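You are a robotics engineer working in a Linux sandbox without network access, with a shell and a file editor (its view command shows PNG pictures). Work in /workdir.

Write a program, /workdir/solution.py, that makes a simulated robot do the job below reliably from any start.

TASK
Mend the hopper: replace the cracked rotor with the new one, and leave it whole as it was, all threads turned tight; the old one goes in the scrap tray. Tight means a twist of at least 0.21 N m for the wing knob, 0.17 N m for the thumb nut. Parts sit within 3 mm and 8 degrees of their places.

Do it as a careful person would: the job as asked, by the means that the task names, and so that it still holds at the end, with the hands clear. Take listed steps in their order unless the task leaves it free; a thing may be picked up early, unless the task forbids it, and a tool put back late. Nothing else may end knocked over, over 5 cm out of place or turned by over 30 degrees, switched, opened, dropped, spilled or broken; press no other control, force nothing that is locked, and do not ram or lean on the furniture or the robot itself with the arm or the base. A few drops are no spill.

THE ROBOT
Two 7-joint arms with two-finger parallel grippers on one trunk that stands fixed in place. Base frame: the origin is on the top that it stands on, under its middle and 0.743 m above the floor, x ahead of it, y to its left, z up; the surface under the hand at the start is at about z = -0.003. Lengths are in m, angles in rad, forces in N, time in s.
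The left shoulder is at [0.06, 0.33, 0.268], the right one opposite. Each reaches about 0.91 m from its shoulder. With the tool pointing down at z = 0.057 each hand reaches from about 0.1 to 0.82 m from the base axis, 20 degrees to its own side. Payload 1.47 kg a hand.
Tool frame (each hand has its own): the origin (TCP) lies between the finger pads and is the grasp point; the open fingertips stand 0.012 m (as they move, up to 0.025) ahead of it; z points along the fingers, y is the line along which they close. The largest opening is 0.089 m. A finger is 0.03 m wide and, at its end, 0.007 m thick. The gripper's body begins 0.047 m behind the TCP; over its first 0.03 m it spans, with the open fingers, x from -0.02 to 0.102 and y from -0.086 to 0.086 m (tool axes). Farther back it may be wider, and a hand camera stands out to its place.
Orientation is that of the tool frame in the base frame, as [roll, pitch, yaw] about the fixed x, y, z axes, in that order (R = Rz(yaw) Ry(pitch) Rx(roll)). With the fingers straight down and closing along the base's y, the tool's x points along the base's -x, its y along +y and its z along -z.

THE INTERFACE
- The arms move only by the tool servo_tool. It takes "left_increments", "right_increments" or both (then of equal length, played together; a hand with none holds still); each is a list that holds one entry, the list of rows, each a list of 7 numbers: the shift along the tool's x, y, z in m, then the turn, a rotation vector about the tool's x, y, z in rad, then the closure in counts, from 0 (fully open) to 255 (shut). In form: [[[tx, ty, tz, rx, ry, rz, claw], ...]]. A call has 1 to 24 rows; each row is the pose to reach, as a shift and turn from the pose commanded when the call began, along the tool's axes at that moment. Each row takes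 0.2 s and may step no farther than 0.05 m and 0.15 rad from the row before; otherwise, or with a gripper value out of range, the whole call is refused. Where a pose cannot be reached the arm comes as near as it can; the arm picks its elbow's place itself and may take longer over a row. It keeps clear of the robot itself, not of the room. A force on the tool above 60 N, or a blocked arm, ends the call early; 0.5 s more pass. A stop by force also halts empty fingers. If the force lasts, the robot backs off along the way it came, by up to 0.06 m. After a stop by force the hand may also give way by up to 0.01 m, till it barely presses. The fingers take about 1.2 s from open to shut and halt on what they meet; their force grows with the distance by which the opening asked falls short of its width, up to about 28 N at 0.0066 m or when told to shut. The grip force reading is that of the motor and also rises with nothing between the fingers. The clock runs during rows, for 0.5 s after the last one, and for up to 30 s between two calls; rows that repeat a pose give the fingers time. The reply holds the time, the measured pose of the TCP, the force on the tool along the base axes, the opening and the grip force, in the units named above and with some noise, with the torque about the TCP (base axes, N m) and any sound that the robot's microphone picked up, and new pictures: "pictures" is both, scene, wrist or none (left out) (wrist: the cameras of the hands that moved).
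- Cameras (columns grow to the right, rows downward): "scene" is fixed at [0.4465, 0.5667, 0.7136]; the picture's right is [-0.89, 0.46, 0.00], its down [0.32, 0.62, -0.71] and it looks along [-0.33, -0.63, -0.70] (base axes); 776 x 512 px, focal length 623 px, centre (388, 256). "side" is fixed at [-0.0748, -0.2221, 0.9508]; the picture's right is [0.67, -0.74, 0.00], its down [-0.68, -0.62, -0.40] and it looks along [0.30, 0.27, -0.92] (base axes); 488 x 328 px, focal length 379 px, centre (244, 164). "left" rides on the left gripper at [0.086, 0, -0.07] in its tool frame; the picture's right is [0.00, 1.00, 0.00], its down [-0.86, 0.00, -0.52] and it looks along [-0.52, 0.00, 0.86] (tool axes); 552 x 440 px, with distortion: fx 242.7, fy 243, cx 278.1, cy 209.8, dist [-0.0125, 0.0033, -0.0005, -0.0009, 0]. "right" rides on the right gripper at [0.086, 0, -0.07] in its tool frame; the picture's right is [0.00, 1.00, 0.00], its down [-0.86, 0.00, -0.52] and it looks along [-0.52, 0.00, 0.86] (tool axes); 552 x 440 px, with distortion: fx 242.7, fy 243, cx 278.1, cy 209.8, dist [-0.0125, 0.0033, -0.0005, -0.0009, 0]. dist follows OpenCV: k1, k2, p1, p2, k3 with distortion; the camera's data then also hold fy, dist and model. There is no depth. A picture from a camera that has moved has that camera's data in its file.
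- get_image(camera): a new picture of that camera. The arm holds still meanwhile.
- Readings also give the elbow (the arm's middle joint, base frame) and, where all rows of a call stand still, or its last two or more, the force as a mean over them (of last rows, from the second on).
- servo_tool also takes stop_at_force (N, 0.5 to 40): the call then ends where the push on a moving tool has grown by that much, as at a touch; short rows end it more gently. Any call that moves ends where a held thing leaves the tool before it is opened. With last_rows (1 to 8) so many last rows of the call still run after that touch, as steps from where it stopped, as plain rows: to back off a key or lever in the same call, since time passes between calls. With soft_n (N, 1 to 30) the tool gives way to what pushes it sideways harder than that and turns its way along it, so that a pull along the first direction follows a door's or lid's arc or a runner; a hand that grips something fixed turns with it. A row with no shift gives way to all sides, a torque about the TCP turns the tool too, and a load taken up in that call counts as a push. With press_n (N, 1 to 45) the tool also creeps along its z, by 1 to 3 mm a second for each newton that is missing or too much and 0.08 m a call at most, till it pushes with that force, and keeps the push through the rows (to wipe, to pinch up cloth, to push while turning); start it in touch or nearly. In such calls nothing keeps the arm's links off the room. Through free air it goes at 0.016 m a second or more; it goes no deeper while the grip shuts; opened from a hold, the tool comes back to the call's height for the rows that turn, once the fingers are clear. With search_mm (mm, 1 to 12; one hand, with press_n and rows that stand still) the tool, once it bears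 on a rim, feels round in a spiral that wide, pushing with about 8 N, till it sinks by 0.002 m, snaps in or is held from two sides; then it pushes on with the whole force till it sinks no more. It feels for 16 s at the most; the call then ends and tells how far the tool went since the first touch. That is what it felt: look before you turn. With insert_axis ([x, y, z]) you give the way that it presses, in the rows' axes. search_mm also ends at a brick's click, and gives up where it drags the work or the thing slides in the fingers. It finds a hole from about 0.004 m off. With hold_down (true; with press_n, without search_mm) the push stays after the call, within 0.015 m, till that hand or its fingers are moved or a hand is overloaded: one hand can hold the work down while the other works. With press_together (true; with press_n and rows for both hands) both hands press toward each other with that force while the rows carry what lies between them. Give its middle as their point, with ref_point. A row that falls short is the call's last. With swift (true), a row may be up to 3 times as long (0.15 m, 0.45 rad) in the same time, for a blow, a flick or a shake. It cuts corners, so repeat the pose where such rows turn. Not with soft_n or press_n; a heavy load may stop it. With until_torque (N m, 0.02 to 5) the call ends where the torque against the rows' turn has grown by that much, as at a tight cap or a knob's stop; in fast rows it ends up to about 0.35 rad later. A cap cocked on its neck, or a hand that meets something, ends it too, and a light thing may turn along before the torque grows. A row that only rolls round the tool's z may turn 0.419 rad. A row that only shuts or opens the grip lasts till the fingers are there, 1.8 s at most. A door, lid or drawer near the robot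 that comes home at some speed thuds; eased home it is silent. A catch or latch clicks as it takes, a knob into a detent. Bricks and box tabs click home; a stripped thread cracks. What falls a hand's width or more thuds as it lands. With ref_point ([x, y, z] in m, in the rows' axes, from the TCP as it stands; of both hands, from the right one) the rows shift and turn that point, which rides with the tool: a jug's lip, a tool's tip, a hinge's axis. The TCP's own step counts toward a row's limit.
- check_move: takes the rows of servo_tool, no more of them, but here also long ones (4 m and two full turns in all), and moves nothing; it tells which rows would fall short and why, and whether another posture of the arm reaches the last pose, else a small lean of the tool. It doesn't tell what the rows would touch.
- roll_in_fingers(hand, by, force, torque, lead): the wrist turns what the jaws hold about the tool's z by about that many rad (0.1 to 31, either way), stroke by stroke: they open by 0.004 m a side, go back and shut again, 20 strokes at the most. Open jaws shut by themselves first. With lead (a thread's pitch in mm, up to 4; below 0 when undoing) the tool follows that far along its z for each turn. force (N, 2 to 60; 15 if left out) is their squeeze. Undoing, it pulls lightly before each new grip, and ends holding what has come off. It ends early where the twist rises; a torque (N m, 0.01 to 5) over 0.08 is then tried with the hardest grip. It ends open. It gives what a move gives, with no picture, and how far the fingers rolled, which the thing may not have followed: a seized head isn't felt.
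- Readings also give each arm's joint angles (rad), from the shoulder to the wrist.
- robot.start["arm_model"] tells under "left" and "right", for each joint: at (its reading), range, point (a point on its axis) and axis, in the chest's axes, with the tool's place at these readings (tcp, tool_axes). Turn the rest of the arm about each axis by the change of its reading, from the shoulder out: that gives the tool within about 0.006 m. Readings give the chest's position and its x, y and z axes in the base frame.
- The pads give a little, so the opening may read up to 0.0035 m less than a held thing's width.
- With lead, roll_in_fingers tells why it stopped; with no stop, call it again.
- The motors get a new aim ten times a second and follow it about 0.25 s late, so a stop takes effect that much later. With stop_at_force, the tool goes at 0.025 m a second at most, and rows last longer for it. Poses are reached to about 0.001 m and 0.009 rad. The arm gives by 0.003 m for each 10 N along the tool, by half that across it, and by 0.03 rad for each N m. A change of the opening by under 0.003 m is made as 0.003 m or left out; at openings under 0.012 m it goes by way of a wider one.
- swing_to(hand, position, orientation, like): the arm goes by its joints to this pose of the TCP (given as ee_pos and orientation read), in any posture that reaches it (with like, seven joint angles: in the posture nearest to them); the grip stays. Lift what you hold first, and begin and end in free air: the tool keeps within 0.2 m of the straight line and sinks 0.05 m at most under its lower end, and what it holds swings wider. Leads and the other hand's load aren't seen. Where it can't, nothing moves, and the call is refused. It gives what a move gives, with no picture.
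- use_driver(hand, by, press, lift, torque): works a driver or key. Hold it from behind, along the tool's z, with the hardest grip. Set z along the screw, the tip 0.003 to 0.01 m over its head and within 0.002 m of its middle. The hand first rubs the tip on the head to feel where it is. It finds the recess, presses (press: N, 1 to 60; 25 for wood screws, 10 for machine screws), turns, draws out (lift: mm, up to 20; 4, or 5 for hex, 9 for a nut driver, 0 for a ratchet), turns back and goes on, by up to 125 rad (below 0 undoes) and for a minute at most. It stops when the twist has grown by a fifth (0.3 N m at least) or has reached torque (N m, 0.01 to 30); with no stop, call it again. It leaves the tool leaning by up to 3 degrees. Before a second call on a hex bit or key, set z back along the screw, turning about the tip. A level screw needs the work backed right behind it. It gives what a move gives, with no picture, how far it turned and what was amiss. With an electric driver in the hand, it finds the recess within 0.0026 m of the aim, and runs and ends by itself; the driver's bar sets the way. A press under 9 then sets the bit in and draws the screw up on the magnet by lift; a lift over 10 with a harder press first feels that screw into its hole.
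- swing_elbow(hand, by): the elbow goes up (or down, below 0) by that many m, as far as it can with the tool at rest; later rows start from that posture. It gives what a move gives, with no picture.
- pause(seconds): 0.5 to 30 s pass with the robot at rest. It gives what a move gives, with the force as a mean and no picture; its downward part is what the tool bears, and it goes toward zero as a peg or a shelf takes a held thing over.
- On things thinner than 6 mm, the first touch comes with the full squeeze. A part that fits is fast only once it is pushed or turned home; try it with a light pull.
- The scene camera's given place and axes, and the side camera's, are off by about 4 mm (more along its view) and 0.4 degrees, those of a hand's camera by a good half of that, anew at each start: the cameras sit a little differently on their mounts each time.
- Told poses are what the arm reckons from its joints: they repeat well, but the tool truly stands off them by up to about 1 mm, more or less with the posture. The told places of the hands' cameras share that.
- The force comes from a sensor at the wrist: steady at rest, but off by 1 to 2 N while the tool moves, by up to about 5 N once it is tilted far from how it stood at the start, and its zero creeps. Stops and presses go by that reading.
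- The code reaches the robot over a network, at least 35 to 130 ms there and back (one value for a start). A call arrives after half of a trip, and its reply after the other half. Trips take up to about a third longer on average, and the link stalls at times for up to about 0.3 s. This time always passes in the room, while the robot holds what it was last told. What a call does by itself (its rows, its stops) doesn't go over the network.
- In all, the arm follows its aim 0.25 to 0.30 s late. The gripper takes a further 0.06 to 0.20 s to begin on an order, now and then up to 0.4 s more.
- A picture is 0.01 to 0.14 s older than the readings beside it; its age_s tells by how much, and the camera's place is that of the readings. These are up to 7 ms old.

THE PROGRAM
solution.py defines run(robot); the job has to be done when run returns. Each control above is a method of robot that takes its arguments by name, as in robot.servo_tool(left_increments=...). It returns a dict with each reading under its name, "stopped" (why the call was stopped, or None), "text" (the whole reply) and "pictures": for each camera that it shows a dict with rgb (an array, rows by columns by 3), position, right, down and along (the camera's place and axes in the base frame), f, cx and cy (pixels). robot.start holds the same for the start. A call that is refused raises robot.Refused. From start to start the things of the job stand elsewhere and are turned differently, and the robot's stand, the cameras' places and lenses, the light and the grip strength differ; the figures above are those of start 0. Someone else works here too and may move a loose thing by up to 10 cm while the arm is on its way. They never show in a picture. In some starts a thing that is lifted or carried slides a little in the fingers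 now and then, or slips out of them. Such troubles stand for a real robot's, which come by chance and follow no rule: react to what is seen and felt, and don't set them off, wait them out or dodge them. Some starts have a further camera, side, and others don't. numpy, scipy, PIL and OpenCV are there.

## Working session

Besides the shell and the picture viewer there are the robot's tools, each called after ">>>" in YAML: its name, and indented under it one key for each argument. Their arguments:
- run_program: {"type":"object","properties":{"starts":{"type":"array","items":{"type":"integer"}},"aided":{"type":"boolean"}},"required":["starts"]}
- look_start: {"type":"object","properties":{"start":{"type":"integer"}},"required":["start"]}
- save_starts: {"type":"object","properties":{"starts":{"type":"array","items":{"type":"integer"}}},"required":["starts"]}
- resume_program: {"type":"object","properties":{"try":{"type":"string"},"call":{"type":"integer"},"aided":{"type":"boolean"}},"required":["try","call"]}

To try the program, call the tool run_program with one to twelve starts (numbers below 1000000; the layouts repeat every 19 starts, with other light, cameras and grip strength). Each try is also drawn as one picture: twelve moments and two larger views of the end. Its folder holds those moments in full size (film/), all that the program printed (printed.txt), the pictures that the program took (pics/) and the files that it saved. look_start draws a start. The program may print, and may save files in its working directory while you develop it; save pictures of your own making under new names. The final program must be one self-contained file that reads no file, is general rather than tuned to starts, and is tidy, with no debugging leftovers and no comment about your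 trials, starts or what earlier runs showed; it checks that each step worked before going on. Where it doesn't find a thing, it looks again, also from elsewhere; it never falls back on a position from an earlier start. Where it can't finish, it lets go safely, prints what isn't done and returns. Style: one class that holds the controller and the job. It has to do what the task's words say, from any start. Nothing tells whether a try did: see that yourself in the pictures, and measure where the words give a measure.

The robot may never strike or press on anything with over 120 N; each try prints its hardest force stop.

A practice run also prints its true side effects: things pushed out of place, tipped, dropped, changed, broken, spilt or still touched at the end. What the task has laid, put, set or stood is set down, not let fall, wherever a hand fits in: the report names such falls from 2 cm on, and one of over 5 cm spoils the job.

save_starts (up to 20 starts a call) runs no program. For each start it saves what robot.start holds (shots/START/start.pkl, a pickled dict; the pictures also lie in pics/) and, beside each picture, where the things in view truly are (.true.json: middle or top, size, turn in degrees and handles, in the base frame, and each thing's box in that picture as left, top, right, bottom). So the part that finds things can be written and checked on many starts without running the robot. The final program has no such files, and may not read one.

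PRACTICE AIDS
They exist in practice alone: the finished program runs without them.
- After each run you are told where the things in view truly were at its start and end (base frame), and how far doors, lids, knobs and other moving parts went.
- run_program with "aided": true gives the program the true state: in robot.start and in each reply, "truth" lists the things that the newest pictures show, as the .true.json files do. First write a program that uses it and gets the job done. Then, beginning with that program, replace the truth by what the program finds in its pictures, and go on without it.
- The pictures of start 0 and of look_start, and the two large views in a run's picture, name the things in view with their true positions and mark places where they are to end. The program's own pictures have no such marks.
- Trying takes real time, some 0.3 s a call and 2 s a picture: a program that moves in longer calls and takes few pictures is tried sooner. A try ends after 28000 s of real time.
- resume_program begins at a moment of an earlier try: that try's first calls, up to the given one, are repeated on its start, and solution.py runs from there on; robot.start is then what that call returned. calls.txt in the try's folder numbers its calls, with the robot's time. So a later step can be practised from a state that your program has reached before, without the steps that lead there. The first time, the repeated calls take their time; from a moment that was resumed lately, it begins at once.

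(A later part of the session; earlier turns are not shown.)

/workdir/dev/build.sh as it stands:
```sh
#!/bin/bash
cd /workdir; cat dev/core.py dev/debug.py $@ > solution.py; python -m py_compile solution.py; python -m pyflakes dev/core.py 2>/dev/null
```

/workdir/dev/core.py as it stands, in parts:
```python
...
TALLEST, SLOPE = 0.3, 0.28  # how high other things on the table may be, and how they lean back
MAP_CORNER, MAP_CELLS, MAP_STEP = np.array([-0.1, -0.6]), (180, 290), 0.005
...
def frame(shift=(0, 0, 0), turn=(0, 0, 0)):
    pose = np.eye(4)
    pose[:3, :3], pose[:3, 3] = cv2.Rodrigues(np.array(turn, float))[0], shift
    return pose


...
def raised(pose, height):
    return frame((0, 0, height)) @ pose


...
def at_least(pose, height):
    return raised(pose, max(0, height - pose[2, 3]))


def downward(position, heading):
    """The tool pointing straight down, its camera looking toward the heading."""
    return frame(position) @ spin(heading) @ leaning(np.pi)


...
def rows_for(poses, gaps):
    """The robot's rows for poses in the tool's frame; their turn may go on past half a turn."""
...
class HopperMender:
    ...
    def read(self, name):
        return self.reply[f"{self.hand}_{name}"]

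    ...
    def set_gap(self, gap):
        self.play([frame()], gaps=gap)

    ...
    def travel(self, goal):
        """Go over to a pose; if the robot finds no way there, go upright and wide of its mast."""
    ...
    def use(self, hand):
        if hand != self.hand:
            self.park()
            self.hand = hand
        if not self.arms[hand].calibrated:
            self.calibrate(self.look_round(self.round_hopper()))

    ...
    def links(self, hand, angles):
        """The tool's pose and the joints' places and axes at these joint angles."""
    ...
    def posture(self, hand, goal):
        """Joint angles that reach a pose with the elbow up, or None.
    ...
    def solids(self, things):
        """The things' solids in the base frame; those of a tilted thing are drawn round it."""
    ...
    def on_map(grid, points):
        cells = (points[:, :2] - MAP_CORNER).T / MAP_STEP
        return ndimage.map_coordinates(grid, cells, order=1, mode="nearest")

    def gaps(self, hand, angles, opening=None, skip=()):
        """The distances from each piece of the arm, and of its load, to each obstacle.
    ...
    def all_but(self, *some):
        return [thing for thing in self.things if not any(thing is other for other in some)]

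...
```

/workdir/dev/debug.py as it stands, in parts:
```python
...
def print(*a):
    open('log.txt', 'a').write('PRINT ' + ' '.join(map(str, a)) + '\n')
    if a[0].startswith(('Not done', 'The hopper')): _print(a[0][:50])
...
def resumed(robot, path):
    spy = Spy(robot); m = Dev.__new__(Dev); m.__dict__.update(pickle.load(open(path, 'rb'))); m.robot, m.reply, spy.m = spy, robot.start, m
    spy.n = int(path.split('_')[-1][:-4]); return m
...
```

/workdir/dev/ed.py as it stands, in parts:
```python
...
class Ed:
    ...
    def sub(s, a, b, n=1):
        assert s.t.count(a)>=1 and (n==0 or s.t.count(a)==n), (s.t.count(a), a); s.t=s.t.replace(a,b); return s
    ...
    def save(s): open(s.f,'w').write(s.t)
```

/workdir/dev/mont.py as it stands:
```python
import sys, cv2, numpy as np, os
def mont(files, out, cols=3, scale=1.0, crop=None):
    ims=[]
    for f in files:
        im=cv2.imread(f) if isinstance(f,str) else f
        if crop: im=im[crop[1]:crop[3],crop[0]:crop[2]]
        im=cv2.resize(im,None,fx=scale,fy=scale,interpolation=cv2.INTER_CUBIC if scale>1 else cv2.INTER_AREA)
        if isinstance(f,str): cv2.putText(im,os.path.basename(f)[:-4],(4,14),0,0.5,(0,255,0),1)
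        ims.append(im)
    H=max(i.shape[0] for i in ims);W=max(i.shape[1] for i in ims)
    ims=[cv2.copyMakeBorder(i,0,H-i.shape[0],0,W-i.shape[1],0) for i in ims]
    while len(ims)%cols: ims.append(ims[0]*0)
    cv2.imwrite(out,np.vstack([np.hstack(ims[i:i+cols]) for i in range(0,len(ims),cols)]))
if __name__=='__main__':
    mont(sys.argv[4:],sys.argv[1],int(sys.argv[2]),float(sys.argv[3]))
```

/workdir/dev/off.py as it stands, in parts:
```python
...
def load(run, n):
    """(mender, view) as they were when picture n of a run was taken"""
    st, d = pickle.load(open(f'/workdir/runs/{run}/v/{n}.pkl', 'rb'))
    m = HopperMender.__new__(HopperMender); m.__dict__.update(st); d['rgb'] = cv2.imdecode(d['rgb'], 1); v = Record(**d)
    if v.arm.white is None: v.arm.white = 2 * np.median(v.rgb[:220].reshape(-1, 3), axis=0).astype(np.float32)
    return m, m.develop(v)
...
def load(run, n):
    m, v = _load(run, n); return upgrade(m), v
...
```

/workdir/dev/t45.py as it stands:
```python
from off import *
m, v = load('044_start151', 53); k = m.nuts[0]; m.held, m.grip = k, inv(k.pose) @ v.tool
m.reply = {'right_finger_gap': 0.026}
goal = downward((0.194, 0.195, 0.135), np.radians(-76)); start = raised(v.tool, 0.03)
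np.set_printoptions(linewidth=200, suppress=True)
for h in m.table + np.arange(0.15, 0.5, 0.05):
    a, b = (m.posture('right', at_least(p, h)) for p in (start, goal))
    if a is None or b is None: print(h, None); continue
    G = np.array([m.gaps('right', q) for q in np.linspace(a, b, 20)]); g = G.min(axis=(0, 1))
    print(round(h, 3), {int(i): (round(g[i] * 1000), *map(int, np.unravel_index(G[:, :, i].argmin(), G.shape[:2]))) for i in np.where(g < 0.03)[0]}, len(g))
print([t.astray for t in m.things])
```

```bash
cd /workdir; dev/py t45.py; cat dev/debug.py | head -120
```

```text
0.149 {12: (7, 0, 28), 20: (-1, 17, 1), 21: (29, 19, 39)} 36
0.199 {8: (26, 19, 26), 12: (-8, 0, 28)} 36
0.249 {7: (24, 16, 25), 8: (26, 19, 26), 12: (-16, 0, 28)} 36
0.299 {7: (-14, 19, 25), 8: (26, 19, 26), 12: (-19, 0, 28)} 36
0.349 {7: (-15, 19, 32), 8: (26, 19, 26), 12: (-16, 0, 28)} 36
0.399 {7: (-39, 18, 27), 8: (26, 19, 26), 12: (-10, 0, 28)} 36
0.449 {7: (-48, 17, 26), 8: (26, 19, 26), 12: (0, 0, 28)} 36
[False, False, False, False, False, False, np.False_, False]


# ======== development layer ========
import pickle, time, os, sys, traceback
NAMES = {'hopper': 'hopper base', 'bowl': 'hopper bowl', 'new rotor': 'rotor'}
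_print = print
def print(*a):
    open('log.txt', 'a').write('PRINT ' + ' '.join(map(str, a)) + '\n')
    if a[0].startswith(('Not done', 'The hopper')): _print(a[0][:50])
class Spy:
    def __init__(s, robot): s.r, s.start, s.Refused, s.n, s.m, s.truth, s.last = robot, robot.start, robot.Refused, 0, None, [], None
    def __getattr__(s, name):
        def call(**kw):
            if s.n > 2500: raise SystemError('watchdog')
            s.n += 1; who = [f.name for f in traceback.extract_stack()[:-1] if f.name not in ('play', 'move', 'picture', 'snap', 'wrapped')][-1]
            try: r = getattr(s.r, name)(**kw)
            except s.Refused as e: s.m.log(f'  !! {name} refused: {e}'); raise
            h = s.m.hand
            if name == 'get_image': s.truth = r.get('truth', [])
            elif name == 'check_move':
                if 'every row' not in r['text']: s.m.log('  !! check ' + r['text'][:300].replace('\n', ' | '))
            elif name != 'pause':
                st = (r['stopped'] or '').replace('stopped in row', 'SR').replace('the force on the tool changed by as much as was asked', 'force').replace(f' ({h} hand)', '').split('; the commanded')[0]
                ex = [l for l in r['text'].split('\n') if l and not l.startswith(('left_', 'right_', 'stops so', 'chest', 't:', 'stopped', 'head', 'hardest press')) and 'joints allow' not in l]
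                R = Rotation.from_euler('xyz', r[h + '_orientation']).as_matrix()
                s.m.log(f"  #{s.n} {r['t']:.0f}s {who} {h[0]} {(np.array(r[h+'_ee_pos'])*1000).round(1).tolist()} y{np.degrees(heading_of(R)):.0f} F{r[h+'_ft_force']} Tz{r[h+'_torque'][2]} g{r[h+'_finger_gap']*1000:.1f}/{r[h+'_gripper_force']} q{r[h+'_joint angles'][2]:.1f}/{r[h+'_joint angles'][6]:.1f} {st} {'!! ' + str(ex) if ex else ''}".replace(', ', ','))
            return r
        return call
class Dev(HopperMender):
    def __init__(s, robot):
        super().__init__(robot); robot.m = s; s.nview = 0
    def log(s, t):
        with open('log.txt', 'a') as f: f.write(t + '\n')
    def state(s): return {k: v for k, v in s.__dict__.items() if k not in ('robot', 'reply')}
    def attempt(s, text, step, *a):
        s.log(f'== {text} (call {s.robot.n})'); pickle.dump(s.state(), open(f'state_{s.robot.n}.pkl', 'wb'))
        def wrapped(*a):
            try: step(*a)
            except (RuntimeError, s.robot.Refused) as e: s.log(f'!! TROUBLE {e}'); raise
        return super().attempt(text, wrapped, *a)
    def picture(s):
        v = super().picture(); s.nview += 1; v.n = s.nview; v.truth = s.robot.truth
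        os.makedirs('v', exist_ok=True); d = dict(v.__dict__); d['rgb'] = cv2.imencode('.png', v.rgb)[1]
        pickle.dump((s.state(), d), open(f'v/{v.n}.pkl', 'wb')); return v
    def err(s, t, v):
        T = [x for x in v.truth if x['name'] == NAMES.get(t.name, t.name) and 'centre' in x]
        if not T: return f'{t.name} at {(t.pose[:3,3]*1000).round()} no truth'
        hgt = t.solids[:, 4].max() * s.scale if t.name != 'wing knob' else 19.7 * s.scale; c = apply(t.pose, np.array([0, 0, hgt / 2]))
        x = min(T, key=lambda x: norm(c - x['centre'])); p = 360 / t.symmetry
        return f"{t.name} err {((c - x['centre'])*1000).round(1).tolist()} {(np.degrees(heading_of(t.pose)) - x['yaw'] + p/2) % p - p/2:.1f}d tilt {np.degrees(np.arccos(min(1,t.pose[2,2]))):.0f}/{x['tilt']}".replace(', ', ',')
    def fit(s, things, views, *a, **k):
        q = super().fit(things, views, *a, **k); s.qs = getattr(s, 'qs', []) + [round(float(q), 2)]; return q
    def locate(s, t, v, *a, **k):
        s.qs = []; p = t.pose; ok = super().locate(t, v, *a, **k)
        s.log(f" v{v.n} locate {'' if ok else '!! FAILED '}{s.err(t, v)} moved {apart(p, t.pose)*1000:.1f} q{s.qs[:12]}"); return ok
    def see_held(s, v, *a, **k):
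        s.qs = []; g = s.grip; r = super().see_held(v, *a, **k); d = (inv(s.grip) - inv(g))[:3, 3]
        s.log(f" v{v.n} held {s.err(s.held, v)} slid {(d*1000).round(1).tolist()} q{s.qs[0]}/{max(s.qs)}/{len(s.qs)}"); return r
    def calibrate(s, views, *a, **k):
        s.qs = []; super().calibrate(views, *a, **k); m = s.arms[s.hand].mount
        s.log(f" cal {s.hand} {s.err(s.base, views[-1])} q{s.qs} table {s.table*1000:.1f} s {s.scale*1000:.3f} mount {(m[:3,3]*1000).round(1)} {np.degrees(turn_of(m)).round(2)}")
    def wrench(s, *a):
        t = super().wrench(*a); s.log(' twists ' + ' '.join(f'{x*100:.0f}' for x in t)); return t
    def lower_to(s, h):
        r = super().lower_to(h); s.log(f" lower {r*1000:.1f}"); return r
    def choose_grasp(s, part, *a, **k):
        p = super().choose_grasp(part, *a, **k); T = part.pose @ p.grip
        s.log(f" plan {part.name} {p.hand} score {p.score*1000:.0f} head {np.degrees(heading_of(T)):.0f} lean {np.degrees(np.arccos(np.clip(-T[2,2],-1,1))):.0f}"); return p
    def choose_pinch(s, part):
        p = super().choose_pinch(part); T = part.pose @ p.grip; f, R = s.rest(part, p.grip); lean = lambda T: np.degrees(np.arctan2(T[2, 0], -T[2, 2]))
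        s.log(f" pinch {part.name} {p.hand} score {p.score*1000:.0f} head {np.degrees(heading_of(T)):.0f} lean {lean(T):.0f}>{lean(R @ p.grip):.0f} tilt {np.degrees(tilt_of(R)):.0f} w{p.opening*1000:.0f}"); return p
    def develop(s, v): s.robot.last = v; return super().develop(v)
    def examine(s, part, place):
        s.qs = []; n = s.nview; t = time.process_time(); ok = super().examine(part, place)
        s.log(f" v{n+1}-{s.nview} examine {(place*1000).round()} {'' if ok else 'NOT '}{s.err(part, s.robot.last)} q{max(s.qs[-10:] or [0])} seated {int(part.seated)} astray {int(part.astray)} {time.process_time()-t:.0f}s"); return ok
    def track_down(s, part, **k):
        if part.astray: pickle.dump(s.state(), open(f'state_{s.robot.n}.pkl', 'wb')); s.log(f' track {s.robot.n}')
        return super().track_down(part, **k)
def resumed(robot, path):
    spy = Spy(robot); m = Dev.__new__(Dev); m.__dict__.update(pickle.load(open(path, 'rb'))); m.robot, m.reply, spy.m = spy, robot.start, m
    spy.n = int(path.split('_')[-1][:-4]); return m
def run(robot):
    m = Dev(Spy(robot))
    try: m.mend(); m.log('END ' + str([(t['name'], t['centre'], t['tilt']) for c in ('scene', 'left') for t in robot.get_image(camera=c).get('truth', []) if t.get('tilt', 0) > 3]))
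    except Exception: m.log(traceback.format_exc()); raise
```

```bash
cd /workdir; cat > dev/t46.py <<'E'
from off import *
m, v = load('044_start151', 45)
m.reply = {'right_finger_gap': 0.044, 'right_joint angles': np.zeros(7)}
np.set_printoptions(linewidth=200, suppress=True, precision=3)
for x, y, z in [(0.2, 0.282, 0.027), (0.2, 0.282, 0.045), (0.2, 0.282, 0.097), (0.194, 0.195, 0.06), (0.2, 0.2, 0.027), (0.2, 0.24, 0.027), (0.22, 0.28, 0.027), (0.24, 0.28, 0.027), (0.28, 0.28, 0.027), (0.28, 0.28, 0.244), (0.2, 0.34, 0.027), (0.24, 0.34, 0.027)]:
    q = m.posture('right', downward((x, y, z), np.radians(-134)))
    if q is None: print(x, y, z, None); continue
    G = m.gaps('right', q, 0.044, m.things); g = G.min(axis=0)
    tool, points, axes = m.links('right', q)
    print(x, y, z, {int(i): (round(g[i] * 1000), int(G[:, i].argmin())) for i in np.where(g < 0.06)[0] if i < 13}, points[3], points[3] - 0.095 * axes[3], points[2])
E
dev/py t46.py; grep -n "self.room\b\|tall_room" dev/core.py; grep -h "robot's body" runs/0[34]*/log.txt | wc -l; for f in $(grep -l "robot's body" runs/0[34]*/log.txt); do echo $f $(grep -c "robot's body" $f) $(grep -B2 -m1 "robot's body" $f | grep "#" | tail -1 | cut -c1-70); done
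```

```text
0.2 0.282 0.027 {3: (30, 19), 4: (24, 17), 8: (38, 25), 9: (35, 19), 11: (27, 12)} [ 0.114 -0.093  0.44 ] [ 0.207 -0.115  0.44 ] [ 0.106 -0.13   0.477]
0.2 0.282 0.045 {3: (30, 19), 4: (32, 13), 8: (33, 25), 9: (35, 19), 11: (45, 12)} [ 0.113 -0.099  0.448] [ 0.206 -0.12   0.448] [ 0.104 -0.136  0.483]
0.2 0.282 0.097 {2: (59, 29), 3: (30, 19), 8: (33, 25), 9: (35, 19)} [ 0.11  -0.113  0.466] [ 0.202 -0.134  0.466] [ 0.101 -0.153  0.498]
0.194 0.195 0.06 {4: (58, 17), 11: (60, 12)} [ 0.104 -0.158  0.507] [ 0.196 -0.182  0.507] [ 0.092 -0.204  0.53 ]
0.2 0.2 0.027 {4: (42, 19), 11: (27, 12)} [ 0.11  -0.14   0.492] [ 0.202 -0.164  0.492] [ 0.099 -0.183  0.519]
0.2 0.24 0.027 {3: (44, 19), 4: (35, 17), 8: (51, 25), 11: (27, 12)} [ 0.112 -0.117  0.469] [ 0.205 -0.14   0.469] [ 0.102 -0.158  0.501]
0.22 0.28 0.027 {3: (50, 19), 4: (37, 19), 8: (53, 25), 9: (49, 19), 11: (27, 12)} [ 0.122 -0.094  0.438] [ 0.214 -0.118  0.438] [ 0.113 -0.13   0.475]
0.24 0.28 0.027 {4: (45, 19), 11: (27, 12)} [ 0.13  -0.093  0.434] [ 0.221 -0.12   0.434] [ 0.12  -0.128  0.471]
0.28 0.28 0.027 {11: (27, 12)} [ 0.146 -0.091  0.423] [ 0.236 -0.123  0.423] [ 0.135 -0.123  0.462]
0.28 0.28 0.244 {7: (-16, 31)} [ 0.135 -0.121  0.466] [ 0.225 -0.153  0.466] [ 0.121 -0.16   0.499]
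0.2 0.34 0.027 {3: (35, 25), 4: (23, 13), 8: (25, 31), 9: (-2, 21), 10: (60, 31), 11: (27, 12)} [ 0.116 -0.061  0.383] [ 0.209 -0.081  0.383] [ 0.11  -0.089  0.427]
0.24 0.34 0.027 {4: (50, 19), 8: (57, 31), 9: (34, 19), 11: (27, 12)} [ 0.133 -0.06   0.369] [ 0.224 -0.084  0.369] [ 0.126 -0.085  0.415]
271:        self.room = self.tall_room = None  # maps of the distance to unknown things
967:        if self.room is not None:
969:            low = np.maximum(self.on_map(self.room, balls), heights - 0.015)
971:            tall = self.on_map(self.tall_room, balls[:, :2] - np.outer(heights, (slope, 0)))
1096:        return np.minimum(known, self.on_map(self.room, points))
1127:        self.room, self.table, self.arms["left"].mount = None, 0.0, frame()
1244:        self.room, self.tall_room = (MAP_STEP * (distance(~taken) - distance(taken))
4
runs/039_start139/log.txt 1 #891 1700s swing l [148.3,97.3,184.6] y95 F[-0.5,0.2,1.0] Tz0.1 g35.
runs/044_start151/log.txt 3 #509 1038s swing r [200.2,282.2,97.3] y-134 F[-0.3,-0.1,0.0] Tz-0.03
```

```bash
cd /workdir; sed -n 590,707p runs/044_start151/log.txt | cut -c1-210 | grep -v "set_gap\|settle\|locate" | head -90
```

```text
  #652 1219s swing l [252.3,280.0,349.2] y0 F[0.2,-0.9,0.2] Tz0.03 g88.4/0.1 q-0.0/-2.8  
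  #653 1221s swing l [251.6,279.8,176.9] y-0 F[0.3,-0.5,-0.4] Tz0.01 g88.4/0.1 q-0.1/-2.7  
 plan thumb nut left score 19 head -113 lean 14
 v58-60 examine [279. 280.  48.] thumb nut err [-1.2,1.0,-1.0] 0.3d tilt 0/0 q0.79 seated 0 astray 0 6s
 plan thumb nut right score 0 head -83 lean 0
 plan thumb nut left score 24 head -83 lean 0
  #657 1231s swing l [251.8,279.6,349.3] y-1 F[0.3,-0.9,-0.4] Tz0.02 g43.3/0.1 q-0.0/-2.7  
  #658 1237s swing l [277.6,280.2,348.8] y-83 F[0.5,-0.3,0.3] Tz0.0 g43.3/0.1 q-0.0/1.9  
  #659 1240s swing l [277.1,278.8,97.4] y-83 F[0.4,-0.3,-0.1] Tz0.0 g43.3/0.1 q0.0/1.9  
  #663 1244s reach_for l [278.2,279.8,61.8] y-82 F[0.4,-0.7,-0.5] Tz0.0 g43.3/0.0 q0.0/1.9  
  #664 1246s reach_for l [278.1,280.0,26.8] y-82 F[0.6,-0.8,0.0] Tz0.0 g43.3/0.0 q0.0/1.9  
  #671 1252s take l [278.4,279.1,58.4] y-81 F[0.5,-0.8,-1.1] Tz0.0 g25.6/27.4 q0.0/2.0  
  #672 1256s swing l [276.7,279.1,299.9] y-81 F[0.3,-0.3,-1.0] Tz-0.01 g25.6/28.0 q0.0/2.0  
  #673 1259s swing l [260.8,-79.1,298.9] y-120 F[0.5,-0.5,-0.4] Tz0.01 g25.6/27.8 q0.1/2.2  
  #674 1263s swing l [260.3,-80.5,76.7] y-120 F[0.0,-0.4,-0.4] Tz0.0 g25.2/27.9 q0.1/2.2  
 v63 held thumb nut err [-1.2,-0.1,-1.1] -0.3d tilt 0/0 slid [-0.6, 0.1, -0.0] q0.92/0.92/1
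  #677 1266s touch_down l [260.7,-78.6,38.5] y-121 F[0.5,-0.5,-0.2] Tz0.0 g25.2/27.8 q0.0/2.2  
  #678 1268s touch_down l [261.1,-79.2,26.3] y-120 F[0.5,-0.8,0.0] Tz0.01 g25.2/28.3 q0.0/2.2 SR 8: force 
  #680 1271s release l [260.9,-79.2,106.1] y-120 F[0.7,-0.6,-0.5] Tz-0.01 g43.3/0.1 q0.0/2.2  
 plan thumb nut right score -0 head -118 lean 0
  #683 1274s swing l [259.4,-79.0,223.7] y-120 F[0.1,-0.8,-0.4] Tz0.0 g43.3/0.1 q0.1/2.2  
  #684 1277s swing l [280.3,330.6,550.0] y-180 F[0.4,-0.1,-0.4] Tz0.01 g43.3/0.0 q-0.2/0.2  
  #686 1280s swing r [259.2,-79.2,474.1] y-118 F[-0.2,-0.2,-0.5] Tz-0.03 g43.7/0.0 q0.2/-0.3  
  #687 1285s swing r [258.7,-79.5,96.7] y-118 F[-0.4,-0.1,-0.7] Tz-0.03 g43.7/0.1 q0.3/-0.3  
  #691 1288s reach_for r [260.2,-79.6,61.4] y-118 F[-0.3,-0.3,-0.6] Tz-0.03 g43.7/0.1 q0.3/-0.3  
  #692 1290s reach_for r [261.6,-80.2,27.7] y-117 F[-0.5,0.0,-0.5] Tz-0.03 g43.7/0.1 q0.3/-0.2  
  #700 1297s take r [261.0,-79.1,59.1] y-116 F[-0.4,-0.1,-1.1] Tz-0.05 g25.6/27.5 q0.3/-0.3  
  #701 1299s swing r [260.5,-79.9,149.4] y-116 F[-0.3,-0.3,-1.2] Tz-0.05 g25.6/27.7 q0.3/-0.3  
  #702 1301s swing r [210.8,164.5,158.3] y-80 F[-0.6,-0.2,0.3] Tz-0.05 g25.6/27.7 q0.1/-0.4 stopped: the force on the tool passed its limit at 85 N (the readings are from after the stop) 
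!! TROUBLE the arm was stopped on its way
PRINT Trying to fit the thumb nut: the arm was stopped on its way
  #704 1303s withdraw r [211.2,164.0,189.1] y-80 F[-0.5,-0.2,-0.9] Tz-0.04 g25.6/27.4 q0.1/-0.4  
  #706 1306s glide r [281.1,279.8,189.4] y-90 F[-0.1,0.0,-0.8] Tz-0.04 g25.6/28.0 q0.1/-0.3  
  #707 1308s glide r [279.5,279.5,76.8] y-90 F[-0.4,-0.2,-1.0] Tz-0.03 g25.6/28.4 q0.0/-0.3  
 v67 held thumb nut err [-0.5,0.2,-1.5] -0.3d tilt 0/0 slid [-0.6, 0.2, 0.0] q0.76/0.76/1
  #710 1311s touch_down r [280.1,279.9,38.9] y-90 F[-0.4,-0.2,-1.1] Tz-0.03 g25.6/27.7 q0.0/-0.3  
  #711 1313s touch_down r [280.6,280.9,27.0] y-90 F[-0.3,-0.3,-0.2] Tz-0.04 g25.6/27.8 q0.0/-0.3 SR 8: force 
  #713 1316s release r [280.1,279.8,106.7] y-90 F[-0.6,-0.2,-0.9] Tz-0.04 g43.3/0.1 q0.0/-0.3  
  #718 1322s withdraw r [279.9,279.9,189.9] y-90 F[-0.2,-0.3,-0.6] Tz-0.05 g43.3/0.2 q0.1/-0.3  
 plan thumb nut right score 0 head -89 lean 0
 plan thumb nut left score 26 head -89 lean 0
  #719 1323s swing r [280.2,280.1,242.0] y-90 F[-0.6,-0.4,-0.6] Tz-0.03 g43.3/0.0 q0.1/-0.3  !! ['right hand out of reach,approached as far as the arm can: row 2 (row 2: the arm would meet the other arm; short 
  !! swing_to refused: it found no way there; nothing moved
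  #721 1324s travel r [280.2,280.0,243.7] y-90 F[-0.2,-0.3,-0.7] Tz-0.04 g43.3/0.0 q0.1/-0.3  !! ['right hand out of reach,approached as far as the arm can: row 1 (row 1: the arm would meet the other arm; short
  #722 1325s travel r [280.2,280.0,243.5] y-90 F[-0.4,-0.3,-0.6] Tz-0.05 g43.3/0.1 q0.1/-0.3  !! ['right hand out of reach,approached as far as the arm can: row 1 (row 1: the arm would meet the other arm; short
  #723 1328s swing r [279.9,-330.8,549.8] y180 F[-0.2,-0.4,-0.7] Tz-0.04 g43.3/0.1 q0.2/-0.2  
  #724 1329s travel r [279.9,-329.1,549.7] y-180 F[-0.4,-0.3,-0.5] Tz-0.04 g43.3/0.0 q0.2/-0.2  
  #725 1329s travel r [280.7,-329.8,550.8] y180 F[-0.4,-0.3,-0.4] Tz-0.05 g43.3/0.1 q0.2/-0.2  
  #727 1333s swing l [280.0,280.1,173.6] y-89 F[0.5,0.0,0.3] Tz0.0 g43.3/0.0 q0.0/1.8  
  #728 1334s swing l [279.7,281.2,97.4] y-89 F[-0.1,-0.5,0.2] Tz0.01 g43.3/0.0 q0.0/1.8  
  #732 1337s reach_for l [279.8,279.6,61.0] y-89 F[0.2,-1.0,0.4] Tz0.01 g43.3/0.0 q0.1/1.8  
  #733 1339s reach_for l [279.3,279.4,27.7] y-88 F[0.2,-0.5,-0.2] Tz0.0 g43.3/0.0 q0.1/1.8  
  #739 1345s take l [278.9,279.6,59.6] y-88 F[0.6,0.1,-0.6] Tz0.0 g25.6/27.9 q0.1/1.8  
  #740 1349s swing l [279.4,280.4,298.9] y-88 F[0.6,-0.1,-0.5] Tz0.01 g25.6/27.5 q0.0/1.8  
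  #741 1352s swing l [260.0,-79.5,299.8] y-120 F[0.7,-0.6,-0.9] Tz0.01 g25.6/27.5 q-0.0/2.2  
  #742 1356s swing l [259.9,-81.3,77.8] y-120 F[0.2,-0.5,-0.5] Tz0.0 g25.6/27.7 q0.0/2.2  
 v71 held thumb nut err [-1.3,-0.5,-1.1] -0.2d tilt 0/0 slid [-0.7, -0.0, -0.0] q0.93/0.93/1
  #745 1359s touch_down l [259.6,-79.9,39.0] y-120 F[0.1,-0.5,-0.2] Tz0.0 g25.6/28.1 q0.0/2.2  
  #746 1361s touch_down l [260.0,-79.8,27.4] y-120 F[-0.5,-0.8,0.4] Tz0.0 g25.6/27.8 q-0.0/2.2 SR 8: force 
  #748 1364s release l [260.0,-79.1,107.5] y-120 F[0.0,-0.4,-0.3] Tz0.01 g43.7/0.1 q-0.0/2.2  
 plan thumb nut right score 1 head -104 lean 0
  #751 1367s swing l [258.8,-78.8,224.2] y-120 F[0.2,-0.3,-0.7] Tz0.0 g43.7/0.0 q-0.0/2.2  
  #752 1370s swing l [280.0,330.0,550.4] y180 F[0.0,-0.5,-0.2] Tz0.01 g43.7/0.1 q-0.2/0.2  
  #754 1373s swing r [266.7,-82.9,148.6] y-104 F[-0.1,-0.3,-0.7] Tz-0.04 g43.3/0.1 q0.2/-0.5  
  #755 1374s swing r [266.8,-83.0,97.2] y-104 F[-0.2,-0.3,-0.6] Tz-0.04 g43.3/0.1 q0.2/-0.5  
  #759 1378s reach_for r [268.1,-84.1,61.5] y-104 F[-0.3,-0.4,-0.9] Tz-0.04 g43.3/0.1 q0.2/-0.5  
  #760 1380s reach_for r [268.3,-83.1,27.1] y-104 F[-0.2,0.0,-0.7] Tz-0.04 g43.3/0.0 q0.2/-0.5  
  #766 1386s take r [268.4,-83.7,59.5] y-103 F[-0.2,-0.1,-1.2] Tz-0.04 g25.6/28.2 q0.2/-0.5  
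  #767 1388s swing r [267.8,-83.9,149.1] y-103 F[-0.3,-0.1,-1.1] Tz-0.05 g25.6/27.3 q0.2/-0.6  
  #768 1389s swing r [215.3,161.3,157.9] y-79 F[-0.2,-1.3,0.6] Tz-0.01 g25.2/27.8 q0.1/-0.5 stopped: the force on the tool passed its limit at 146 N (the readings are from after the stop) 
!! TROUBLE the arm was stopped on its way
PRINT Trying to fit the thumb nut: the arm was stopped on its way
  #770 1391s withdraw r [215.4,159.8,189.0] y-80 F[-0.3,-0.3,-1.1] Tz-0.04 g25.2/28.2 q0.1/-0.5  
  #772 1394s glide r [280.1,281.5,189.5] y-90 F[-0.1,0.0,-1.0] Tz-0.05 g25.2/28.2 q0.0/-0.3  
  #773 1396s glide r [280.5,280.0,76.3] y-90 F[-0.2,-0.3,-1.1] Tz-0.04 g25.2/27.5 q0.0/-0.3  
 v75 held thumb nut err [-0.0,0.5,-0.6] -0.0d tilt 0/1 slid [-0.1, -0.2, -0.0] q0.66/0.66/1
  #776 1399s touch_down r [280.6,279.9,39.3] y-90 F[-0.3,-0.2,-0.9] Tz-0.04 g25.2/27.9 q0.0/-0.3  
  #777 1402s touch_down r [280.7,281.1,27.2] y-90 F[-0.3,-0.3,-0.2] Tz-0.04 g25.2/26.9 q0.0/-0.3 SR 9: force 
  #779 1404s release r [280.0,280.3,107.1] y-90 F[-0.2,-0.2,-1.3] Tz-0.05 g43.3/0.1 q0.0/-0.3  
  #784 1410s withdraw r [279.8,280.3,189.9] y-90 F[-0.2,-0.2,-0.6] Tz-0.04 g43.3/0.0 q0.1/-0.3  
PRINT Not done: fit the thumb nut; fit the thumb nut; see that the cracked rotor is still in the tray.
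```

```bash
cd /workdir; cat dev/e23.py; grep -m1 "robot's body" runs/044_start151/log.txt; cat > dev/e25.py <<'E'
def run(robot):
    m = resumed(robot, '/workdir/runs/044_start151/state_505.pkl'); out = open('probe.txt', 'w')
    m.use('right')
    for gap in (0.026, 0.044, 0.088):
        m.set_gap(gap)
        for head in (-134, -90):
            m.travel(downward((0.24, 0.28, 0.1), np.radians(head)))
            out.write(f'gap {gap} head {head} q {m.read("joint angles")}\n')
            for y in (0.2, 0.24, 0.28, 0.32):
                line = f'{y} '
                for x in (0.14, 0.16, 0.18, 0.19, 0.2, 0.21, 0.22, 0.24):
                    zs = (0.1, 0.08, 0.06, 0.05, 0.04, 0.033, 0.027)
                    poses = [downward((x, y, z), np.radians(head)) for z in zs]
                    t = robot.check_move(right_increments=[rows_for([inv(m.tool()) @ p for p in poses], gap)])['text']
                    line += ' %6s' % (str(zs[int(t.split('short: row ')[1][0]) - 1]) + ('a' if 'other arm' in t else 'b' if 'body' in t else '?') if 'fall short' in t else 'ok')
                out.write(line + '\n'); out.flush()
E
dev/build.sh dev/e25.py
```

```text
def run(robot):
    m = resumed(robot, '/workdir/runs/039_start137/state_587.pkl')
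    m.attempt('bowl', m.install, m.bowl)
  !! check right hand would fall short: row 1, 2, 3, 4, 5, 6 (row 1: the arm would meet the robot's body; short by 0.016 m and 0.0 rad; no clear posture reaches the last pose from here; it does with the tool turned by [0.175, 0.192, 0.0] rad about the base axes)
```

>>> resume_program:
  try: "044_start151"
  call: 505
  aided: true

```text
start 151: the program ran to its end; ended at 1065 s after 208 calls; force stops 0; side effects: none; picture: runs/045_start151/film.png
truly, at the start (base frame, m): hopper base middle [0.177, 0.091, 0.045], turned -99.0 degrees; rotor middle [0.191, 0.404, 0.013], turned -84.0 degrees; hopper bowl middle [0.177, 0.091, 0.094], turned -99.0 degrees; wing knob middle [0.177, 0.091, 0.092], turned -99.0 degrees; thumb nut middle [0.194, 0.195, 0.067], turned -99.0 degrees; thumb nut middle [0.16, -0.014, 0.067], turned -99.0 degrees; cracked rotor middle [0.177, 0.091, 0.068], turned -99.0 degrees; scrap tray top [0.246, -0.226, 0.004], turned -83.0 degrees; leaflet middle [0.415, 0.024, 0.137], turned -82.0 degrees; scrap tray middle [0.246, -0.226, 0.011], turned -83.0 degrees; insulating tape middle [0.59, -0.367, 0.01], turned -83.0 degrees; oil can middle [0.495, 0.599, 0.092], turned -63.0 degrees
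truly, at the end (base frame, m): hopper base middle [0.177, 0.091, 0.045], turned -99.0 degrees; rotor middle [0.177, 0.091, 0.068], turned -160.0 degrees; hopper bowl middle [0.176, 0.09, 0.094], turned -99.0 degrees; wing knob middle [0.177, 0.091, 0.092], turned -6.0 degrees; thumb nut middle [0.199, 0.282, 0.008], turned -88.0 degrees; thumb nut middle [0.2, -0.103, 0.008], turned -25.0 degrees; cracked rotor middle [0.246, -0.226, 0.017], turned -24.0 degrees; scrap tray top [0.246, -0.226, 0.004], turned -83.0 degrees; leaflet middle [0.415, 0.024, 0.137], turned -82.0 degrees; oil can middle [0.495, 0.599, 0.092], turned -63.0 degrees
```

```bash
cd /workdir; cat runs/045_start151/probe.txt
```

```text
gap 0.026 head -134 q [1.262, 0.695, 0.031, 1.424, -0.021, 1.025, 0.496]
0.2      ok     ok     ok     ok     ok     ok     ok     ok
0.24    0.1b  0.05b     ok     ok     ok     ok     ok     ok
0.28    0.1b   0.1b  0.08b  0.04b     ok     ok     ok     ok
0.32    0.1b   0.1a  0.05b     ok     ok     ok     ok     ok
gap 0.026 head -90 q [1.152, 0.702, 0.182, 1.422, -0.14, 1.028, -0.209]
0.2      ok     ok     ok     ok     ok     ok     ok     ok
0.24    0.1b     ok     ok     ok     ok     ok     ok     ok
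0.28    0.1b   0.1b  0.05b  0.04b     ok     ok     ok     ok
0.32    0.1b   0.1b   0.1b   0.1b  0.05b     ok     ok     ok
gap 0.044 head -134 q [1.246, 0.695, 0.049, 1.424, -0.037, 1.026, 0.496]
0.2      ok     ok     ok     ok     ok     ok     ok     ok
0.24    0.1b   0.1b  0.04b     ok     ok     ok     ok     ok
0.28    0.1b   0.1b   0.1b  0.04b     ok     ok     ok     ok
0.32    0.1b   0.1a  0.08b  0.04b     ok     ok     ok     ok
gap 0.044 head -90 q [1.155, 0.698, 0.175, 1.428, -0.131, 1.026, -0.213]
0.2      ok     ok     ok     ok     ok     ok     ok     ok
0.24    0.1b     ok     ok     ok     ok     ok     ok     ok
0.28    0.1b   0.1b  0.08b  0.04b     ok     ok     ok     ok
0.32    0.1b   0.1b   0.1b   0.1b   0.1b  0.04b     ok     ok
gap 0.088 head -134 q [1.251, 0.695, 0.042, 1.426, -0.026, 1.021, 0.496]
0.2    0.1b     ok     ok     ok     ok     ok     ok     ok
0.24    0.1b   0.1b   0.1b 0.033b     ok     ok     ok     ok
0.28    0.1b   0.1b   0.1b   0.1b  0.08b     ok     ok     ok
0.32    0.1b   0.1b   0.1b  0.08b     ok     ok     ok     ok
gap 0.088 head -90 q [1.147, 0.705, 0.19, 1.421, -0.15, 1.031, -0.202]
0.2      ok     ok     ok     ok     ok     ok     ok     ok
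0.24    0.1b     ok     ok     ok     ok     ok     ok     ok
0.28    0.1b   0.1b   0.1b   0.1b  0.04b     ok     ok     ok
0.32    0.1b   0.1b   0.1b   0.1b   0.1b   0.1b  0.04b     ok
```

View /workdir/runs/045_start151/film.png

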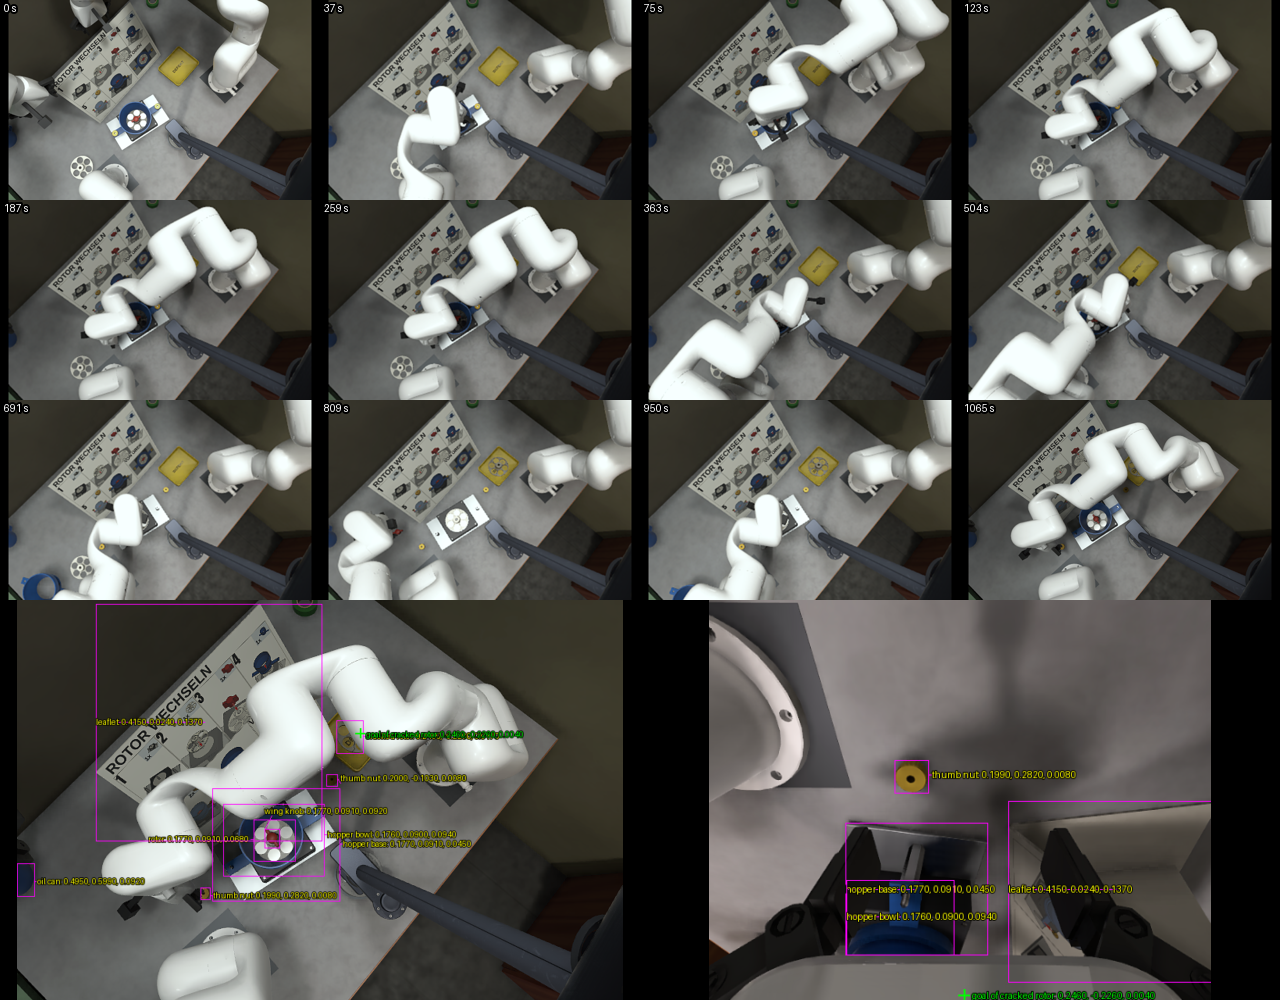

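```bash
cd /workdir; cat dev/ed.py; cp dev/core.py dev/core_044.py; sed -n 1123,1262p dev/core.py
```

```text
import re
class Ed:
    def __init__(s, f='/workdir/dev/core.py'): s.f=f; s.t=open(f).read()
    def sub(s, a, b, n=1):
        assert s.t.count(a)>=1 and (n==0 or s.t.count(a)==n), (s.t.count(a), a); s.t=s.t.replace(a,b); return s
    def method(s, name, text):
        """replace a whole method (text may hold several, or be empty)"""
        m=re.search(r'(    @staticmethod\n)?    def %s\(.*?(?=\n    def |\n    @|\n    # ----|\n\ndef )'%name, s.t, re.S); assert m, name
        s.t=s.t[:m.start()]+(text.strip('\n')+'\n' if text.strip() else '')+s.t[m.end()+(0 if text.strip() else 1):]; return s
    def func(s, name, text):
        m=re.search(r'^def %s\(.*?(?=\n\n(def |class |# ))'%name, s.t, re.S|re.M); assert m, name
        s.t=s.t[:m.start()]+text.strip('\n')+'\n'+s.t[m.end():]; return s
    def save(s): open(s.f,'w').write(s.t)
    # ---- Looking over the table ----

    def survey(self):
        """Find everything, each time afresh and from slightly other places."""
        self.room, self.table, self.arms["left"].mount = None, 0.0, frame()
        self.bare[:] = False
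        for thing in self.things:
            thing.pose, thing.seated, thing.astray = None, False, False
        for hand in HANDS:
            self.hand = hand
            self.move(at_least(self.tool(), 0.42))
        self.park()
        self.hand, offset = "left", spiral(self.surveys, 0.025)
        self.surveys += 1
        self.set_gap(FULL_GAP)
        views = self.look_round(offset @ downward(place, np.pi) for place in SURVEY)
        self.discover_hopper(views)
        self.discover_tray(views)
        self.discover_rotor(views)
        self.map_table(views)
        views += self.look_round(self.round_hopper())
        self.feel_table()
        self.calibrate(views, scale_doubt=0.02)
        self.discover_tray(views)
        self.discover_rotor(views)
        self.map_table(views)
        self.recover(self.new)

    def look_round(self, poses):
        pictures = []
        for pose in poses:
            self.travel(pose)
            pictures.append(self.picture())
        arm = self.arms[self.hand]
        if arm.white is None:
            upper = [view.rgb[:len(view.rgb) // 2:4, ::4].reshape(-1, 3) for view in pictures]
            arm.white = 2 * np.median(np.vstack(upper), axis=0).astype(np.float32)
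        return [self.develop(view) for view in pictures]

    def round_hopper(self):
        x, y = self.base.pose[:2, 3]
        heading = np.arctan2(*(self.arms[self.hand].points[0, :2] - (x, y))[::-1])
        for turn in (-1.6, 0, 1.6):
            poses = [downward((x, y, z), heading + turn + more)
                     for z in (0.2, 0.25, 0.3) for more in (0, 0.4, -0.4)]
            yield max(poses, key=lambda pose: round(self.rate(self.hand, pose), 2))

    def calibrate(self, views, scale_doubt=0.0):
        arm, before = self.arms[self.hand], [thing.pose for thing in self.things]
        doubt = ON_TABLE + CAMERA_DOUBT + [scale_doubt]
        if self.fit(self.hopper(), views, doubt, 12) < GOOD_MATCH:
            arm.mount = frame()
            self.restore(self.things, before)
            raise RuntimeError("the hopper does not match its pictures")
        arm.calibrated = True

    def assemble(self, pose, parts):
        self.base.pose, self.base.seated = pose, True
        for part in parts:
            part.pose, part.seated = self.seat(part), True

    def discover_hopper(self, views):
        """Find the bowl's rim, which tells the place and size, then how the hopper is turned."""
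        rim = make_thing("rim", [self.bowl.outline[:60]], [], 360)
        found = []
        for scale in np.arange(0.0009, 0.00122, 0.00004):
            self.scale, rim.pose = scale, frame((0.3, 0.05, self.table + scale * self.bowl.seat[2]))
            found.append((*self.candidates([rim], views, 0.4, 0.003)[0], scale))
        _, motion, self.scale = max(found, key=lambda candidate: candidate[0])
        self.assemble(frame((0.3, 0.05, self.table)) @ motion, (self.bowl, *self.nuts))
        self.shift(self.hopper(), self.candidates(self.hopper(), views, 0.006, 0.003)[0][1])
        doubt = [0.004, 0.004, 0.006, 0, 0, 0.1] + CAMERA_DOUBT + [0.04]
        if self.fit(self.hopper(), views, doubt, 8) < GOOD_MATCH:
            raise RuntimeError("the hopper is not to be seen")
        self.assemble(self.base.pose, (self.knob, self.old))
        self.table = self.base.pose[2, 3]

    def discover_tray(self, views):
        """The tray is the largest patch that is yellow in most views."""
        step, height = 0.0015, 0.022
        cells = np.moveaxis(np.mgrid[0:0.6:step, -0.5:0.6:step], 0, -1)
        patch = True
        for level in (0.008, height):
            layers = [self.flatten(view, cells, self.table + level) for view in views]
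            yellow = sum(seen & (colours[..., YELLOW] > 0.2) for colours, seen in layers)
            patch &= yellow > 0.6 * sum(seen for _, seen in layers)
        labels, _ = ndimage.label(ndimage.binary_opening(patch, iterations=2))
        areas = np.bincount(labels.ravel(), minlength=2)[1:] * step ** 2
        if areas.max() < 0.01:
            raise RuntimeError("the scrap tray is not to be seen")
        largest = cells[labels == 1 + areas.argmax()]
        middle, sides, angle = cv2.minAreaRect(largest.astype(np.float32))
        self.things = self.all_but(self.tray)
        self.tray = make_tray(*np.array([*sides, 2 * height]) / 2 / self.scale)
        self.tray.pose = frame((*middle, self.table)) @ spin(np.radians(angle))
        self.things.append(self.tray)

    def discover_rotor(self, views):
        if self.new.pose is None:
            self.new.pose = frame((0.25, 0.1, self.table))
        self.new.astray = self.search([self.new], views, 0.5) < GOOD_MATCH

    def map_table(self, views):
        """Bare table is smooth and grey over wide stretches, and adjoins the known things."""
        cells = MAP_CORNER + MAP_STEP * np.moveaxis(np.indices(MAP_CELLS), 0, -1)
        solids = np.r_[self.stand(), self.solids(self.things)]
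        to_known = (beside(cells[:, :, None], solids) - solids[:, 2]).min(axis=2)
        disc = cv2.getStructuringElement(cv2.MORPH_ELLIPSE, (21, 21))
        for view in views:
            grey, *tints = cv2.split(cv2.GaussianBlur(view.colours, (0, 0), 1.2))
            plain = cv2.morphologyEx(grey, cv2.MORPH_GRADIENT, np.ones((3, 3))) < 0.02
            plain &= np.abs(tints).max(axis=0) < 0.12 * grey ** 2
            stretches = ndimage.label(cv2.erode(cv2.medianBlur(plain * view.mask, 3), disc))[0]
            stretches = cv2.dilate(stretches.astype(np.uint16), disc)
            pixels = self.project(view, np.dstack([cells, np.full(MAP_CELLS, self.table)]))
            labels = self.sample(stretches, pixels, nearest=True)
            self.bare |= (labels > 0) & np.isin(labels, labels[to_known < 0.005])
        unknown = ~self.bare & (to_known > 0.025)
        clutter = ndimage.binary_opening(unknown, iterations=2, border_value=1)
        tall = ndimage.binary_opening(clutter & (cells[..., 0] > 0.15), np.ones((13, 13)))
        distance = ndimage.distance_transform_edt
        self.room, self.tall_room = (MAP_STEP * (distance(~taken) - distance(taken))
                                     for taken in (clutter, tall))

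    def feel_table(self):
        """Touch bare table with the shut fingers, and set everything at that height."""
        self.set_gap(0.012)
        grip = downward((0, 0, TIP), 0)
        goal = self.free_spot(self.knob, grip, {self.hand}) @ grip
        self.travel(raised(goal, 0.04))
        if abs(self.touch_down(goal, 0.016)) > 0.015:
            raise RuntimeError("the table is not where it seems to be")
        rise = self.tool()[2, 3] - TIP - self.table
        self.table += rise
        for thing in self.things:
            thing.pose = raised(thing.pose, rise)

    # ---- Seeing ----

    def picture(self):
```

```bash
cd /workdir; cat > dev/x45.py <<'E'
from ed import Ed
e = Ed()
e.sub("self.room = self.tall_room = None  # maps of the distance to unknown things", "self.room = self.tall_room = np.ones(MAP_CELLS)  # the distances to unknown things")
e.sub('''        self.room, self.table, self.arms["left"].mount = None, 0.0, frame()
''', '''        self.table, self.arms["left"].mount = 0.0, frame()
        self.room = self.tall_room = np.ones(MAP_CELLS)
''')
e.sub('''        if self.room is not None:
            heights = balls[:, 2] - self.table
            low = np.maximum(self.on_map(self.room, balls), heights - 0.015)
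            slope = 0 if any(thing.astray for thing in self.things) else SLOPE  # walls don't lean
            tall = self.on_map(self.tall_room, balls[:, :2] - np.outer(heights, (slope, 0)))
            low[balls[:, 3] < 0.019] = 1
            tall[fingers] += 0.025 * bool(opening)
            gaps = np.c_[gaps, low, np.maximum(tall, heights - TALLEST)]
        return gaps - balls[:, 3:]
''', '''        heights = balls[:, 2] - self.table
        low = np.maximum(self.on_map(self.room, balls), heights - 0.015)
        slope = 0 if any(thing.astray for thing in self.things) else SLOPE  # walls don't lean
        tall = self.on_map(self.tall_room, balls[:, :2] - np.outer(heights, (slope, 0)))
        low[balls[:, 3] < 0.019] = 1
        tall[fingers] += 0.025 * bool(opening)
        return np.c_[gaps, low, np.maximum(tall, heights - TALLEST)] - balls[:, 3:]
''')
e.sub('''        With an opening given, the hand is at work and its fingertips may skim what lies under them.
''', '''        The last three obstacles are only guessed at: the wall, and low and tall unknown things.
        With an opening given, the hand is at work and its fingertips may skim what lies under them.
''')
e.sub('''            path = np.linspace(first, last, 20)
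            clearance = min(0.025, *(self.gaps(self.hand, angles).min() for angles in path))
            if best is None or clearance > best.clearance + 0.001:
                best = Record(clearance=clearance, start=start, end=end, like=last)
            if clearance >= 0.025:
                break
''', '''            gaps = [self.gaps(self.hand, angles) for angles in np.linspace(first, last, 30)]
            lack = np.maximum(0.025 - np.min(gaps, axis=(0, 1)), 0)
            risk = 5 * lack[:-3].sum() + lack[-3:].sum()
            if best is None or risk < best.risk - 0.001:
                best = Record(risk=risk, start=start, end=end, like=last)
            if not risk:
                break
''')
e.sub("((0.06, 0.34), (0.085, 0.012))", "((0.06, 0.34), (0.105, 0.012))")
e.save()
E
dev/py x45.py
cat > dev/t47.py <<'E'
from off import *
import re
np.set_printoptions(linewidth=220, suppress=True)
def show(m, hand, start, goal):
    first = None
    for h in m.table + np.arange(0.15, 0.5, 0.025):
        a, b = (m.posture(hand, at_least(p, h)) for p in (start, goal))
        if a is None or b is None: print(h, None); continue
        g = np.min([m.gaps(hand, q) for q in np.linspace(a, b, 30)], axis=(0, 1)); lack = np.maximum(0.025 - g, 0)
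        print(round(h, 3), round(1000 * (5 * lack[:-3].sum() + lack[-3:].sum())), {int(i): round(g[i] * 1000) for i in np.where(g < 0.025)[0]}, len(g))
if __name__ == '__main__':
    m, v = load('044_start151', 53); k = m.nuts[0]; m.held, m.grip = k, inv(k.pose) @ v.tool
    m.reply = {'right_finger_gap': 0.026}
    show(m, 'right', raised(v.tool, 0.03), downward((0.194, 0.195, 0.135), np.radians(-76)))
    m.held = None; m.reply = {'right_finger_gap': 0.044}
    show(m, 'right', downward((0.28, 0.28, 0.19), np.radians(-90)), downward((0.28, -0.33, 0.55), np.pi))
E
grep -n "room = \[solid\|solids = np.r_\[self.stand(), other_arm" dev/core.py
cat > dev/x46.py <<'E'
from ed import Ed
e = Ed()
e.sub("other_arm, room, self.solids(self.all_but(self.held, *skip))]", "other_arm, self.solids(self.all_but(self.held, *skip)), room]")
e.save()
E
dev/py x46.py; dev/py t47.py
```

```text
961:        room = [solid(9, -1, self.table), solid(0, -1, 2, at=(0, WALL - 1), core=(9, 1))]
962:        solids = np.r_[self.stand(), other_arm, room, self.solids(self.all_but(self.held, *skip))]
0.149 147 {18: -1, 33: 7} 36
0.174 61 {18: 18, 33: -2} 36
0.199 33 {33: -8} 36
0.224 38 {33: -13} 36
0.249 52 {7: 23, 33: -16} 36
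0.274 156 {7: 2, 33: -18} 36
0.299 240 {7: -14, 33: -19} 36
0.324 242 {7: -15, 33: -18} 36
0.349 241 {7: -15, 33: -16} 36
0.374 280 {7: -23, 33: -14} 36
0.399 354 {7: -39, 33: -10} 36
0.424 355 {7: -40, 33: -6} 36
0.449 392 {7: -48, 33: 0} 36
0.47419999999999995 None
0.149 214 {7: -2, 34: 20, 36: -49} 37
0.174 214 {7: -2, 34: 20, 36: -49} 37
0.199 254 {7: -10, 34: 20, 36: -47} 37
0.224 257 {7: -15, 34: 20, 36: -28} 37
0.249 340 {7: -33, 34: 20, 36: -18} 37
0.274 385 {7: -46, 34: 19, 36: 0} 37
0.299 389 {7: -51, 34: 19, 36: 20} 37
0.324 445 {7: -63, 34: 19} 37
0.34919999999999995 None
0.3741999999999999 None
0.3991999999999999 None
0.4241999999999999 None
0.44919999999999993 None
0.47419999999999995 None
```

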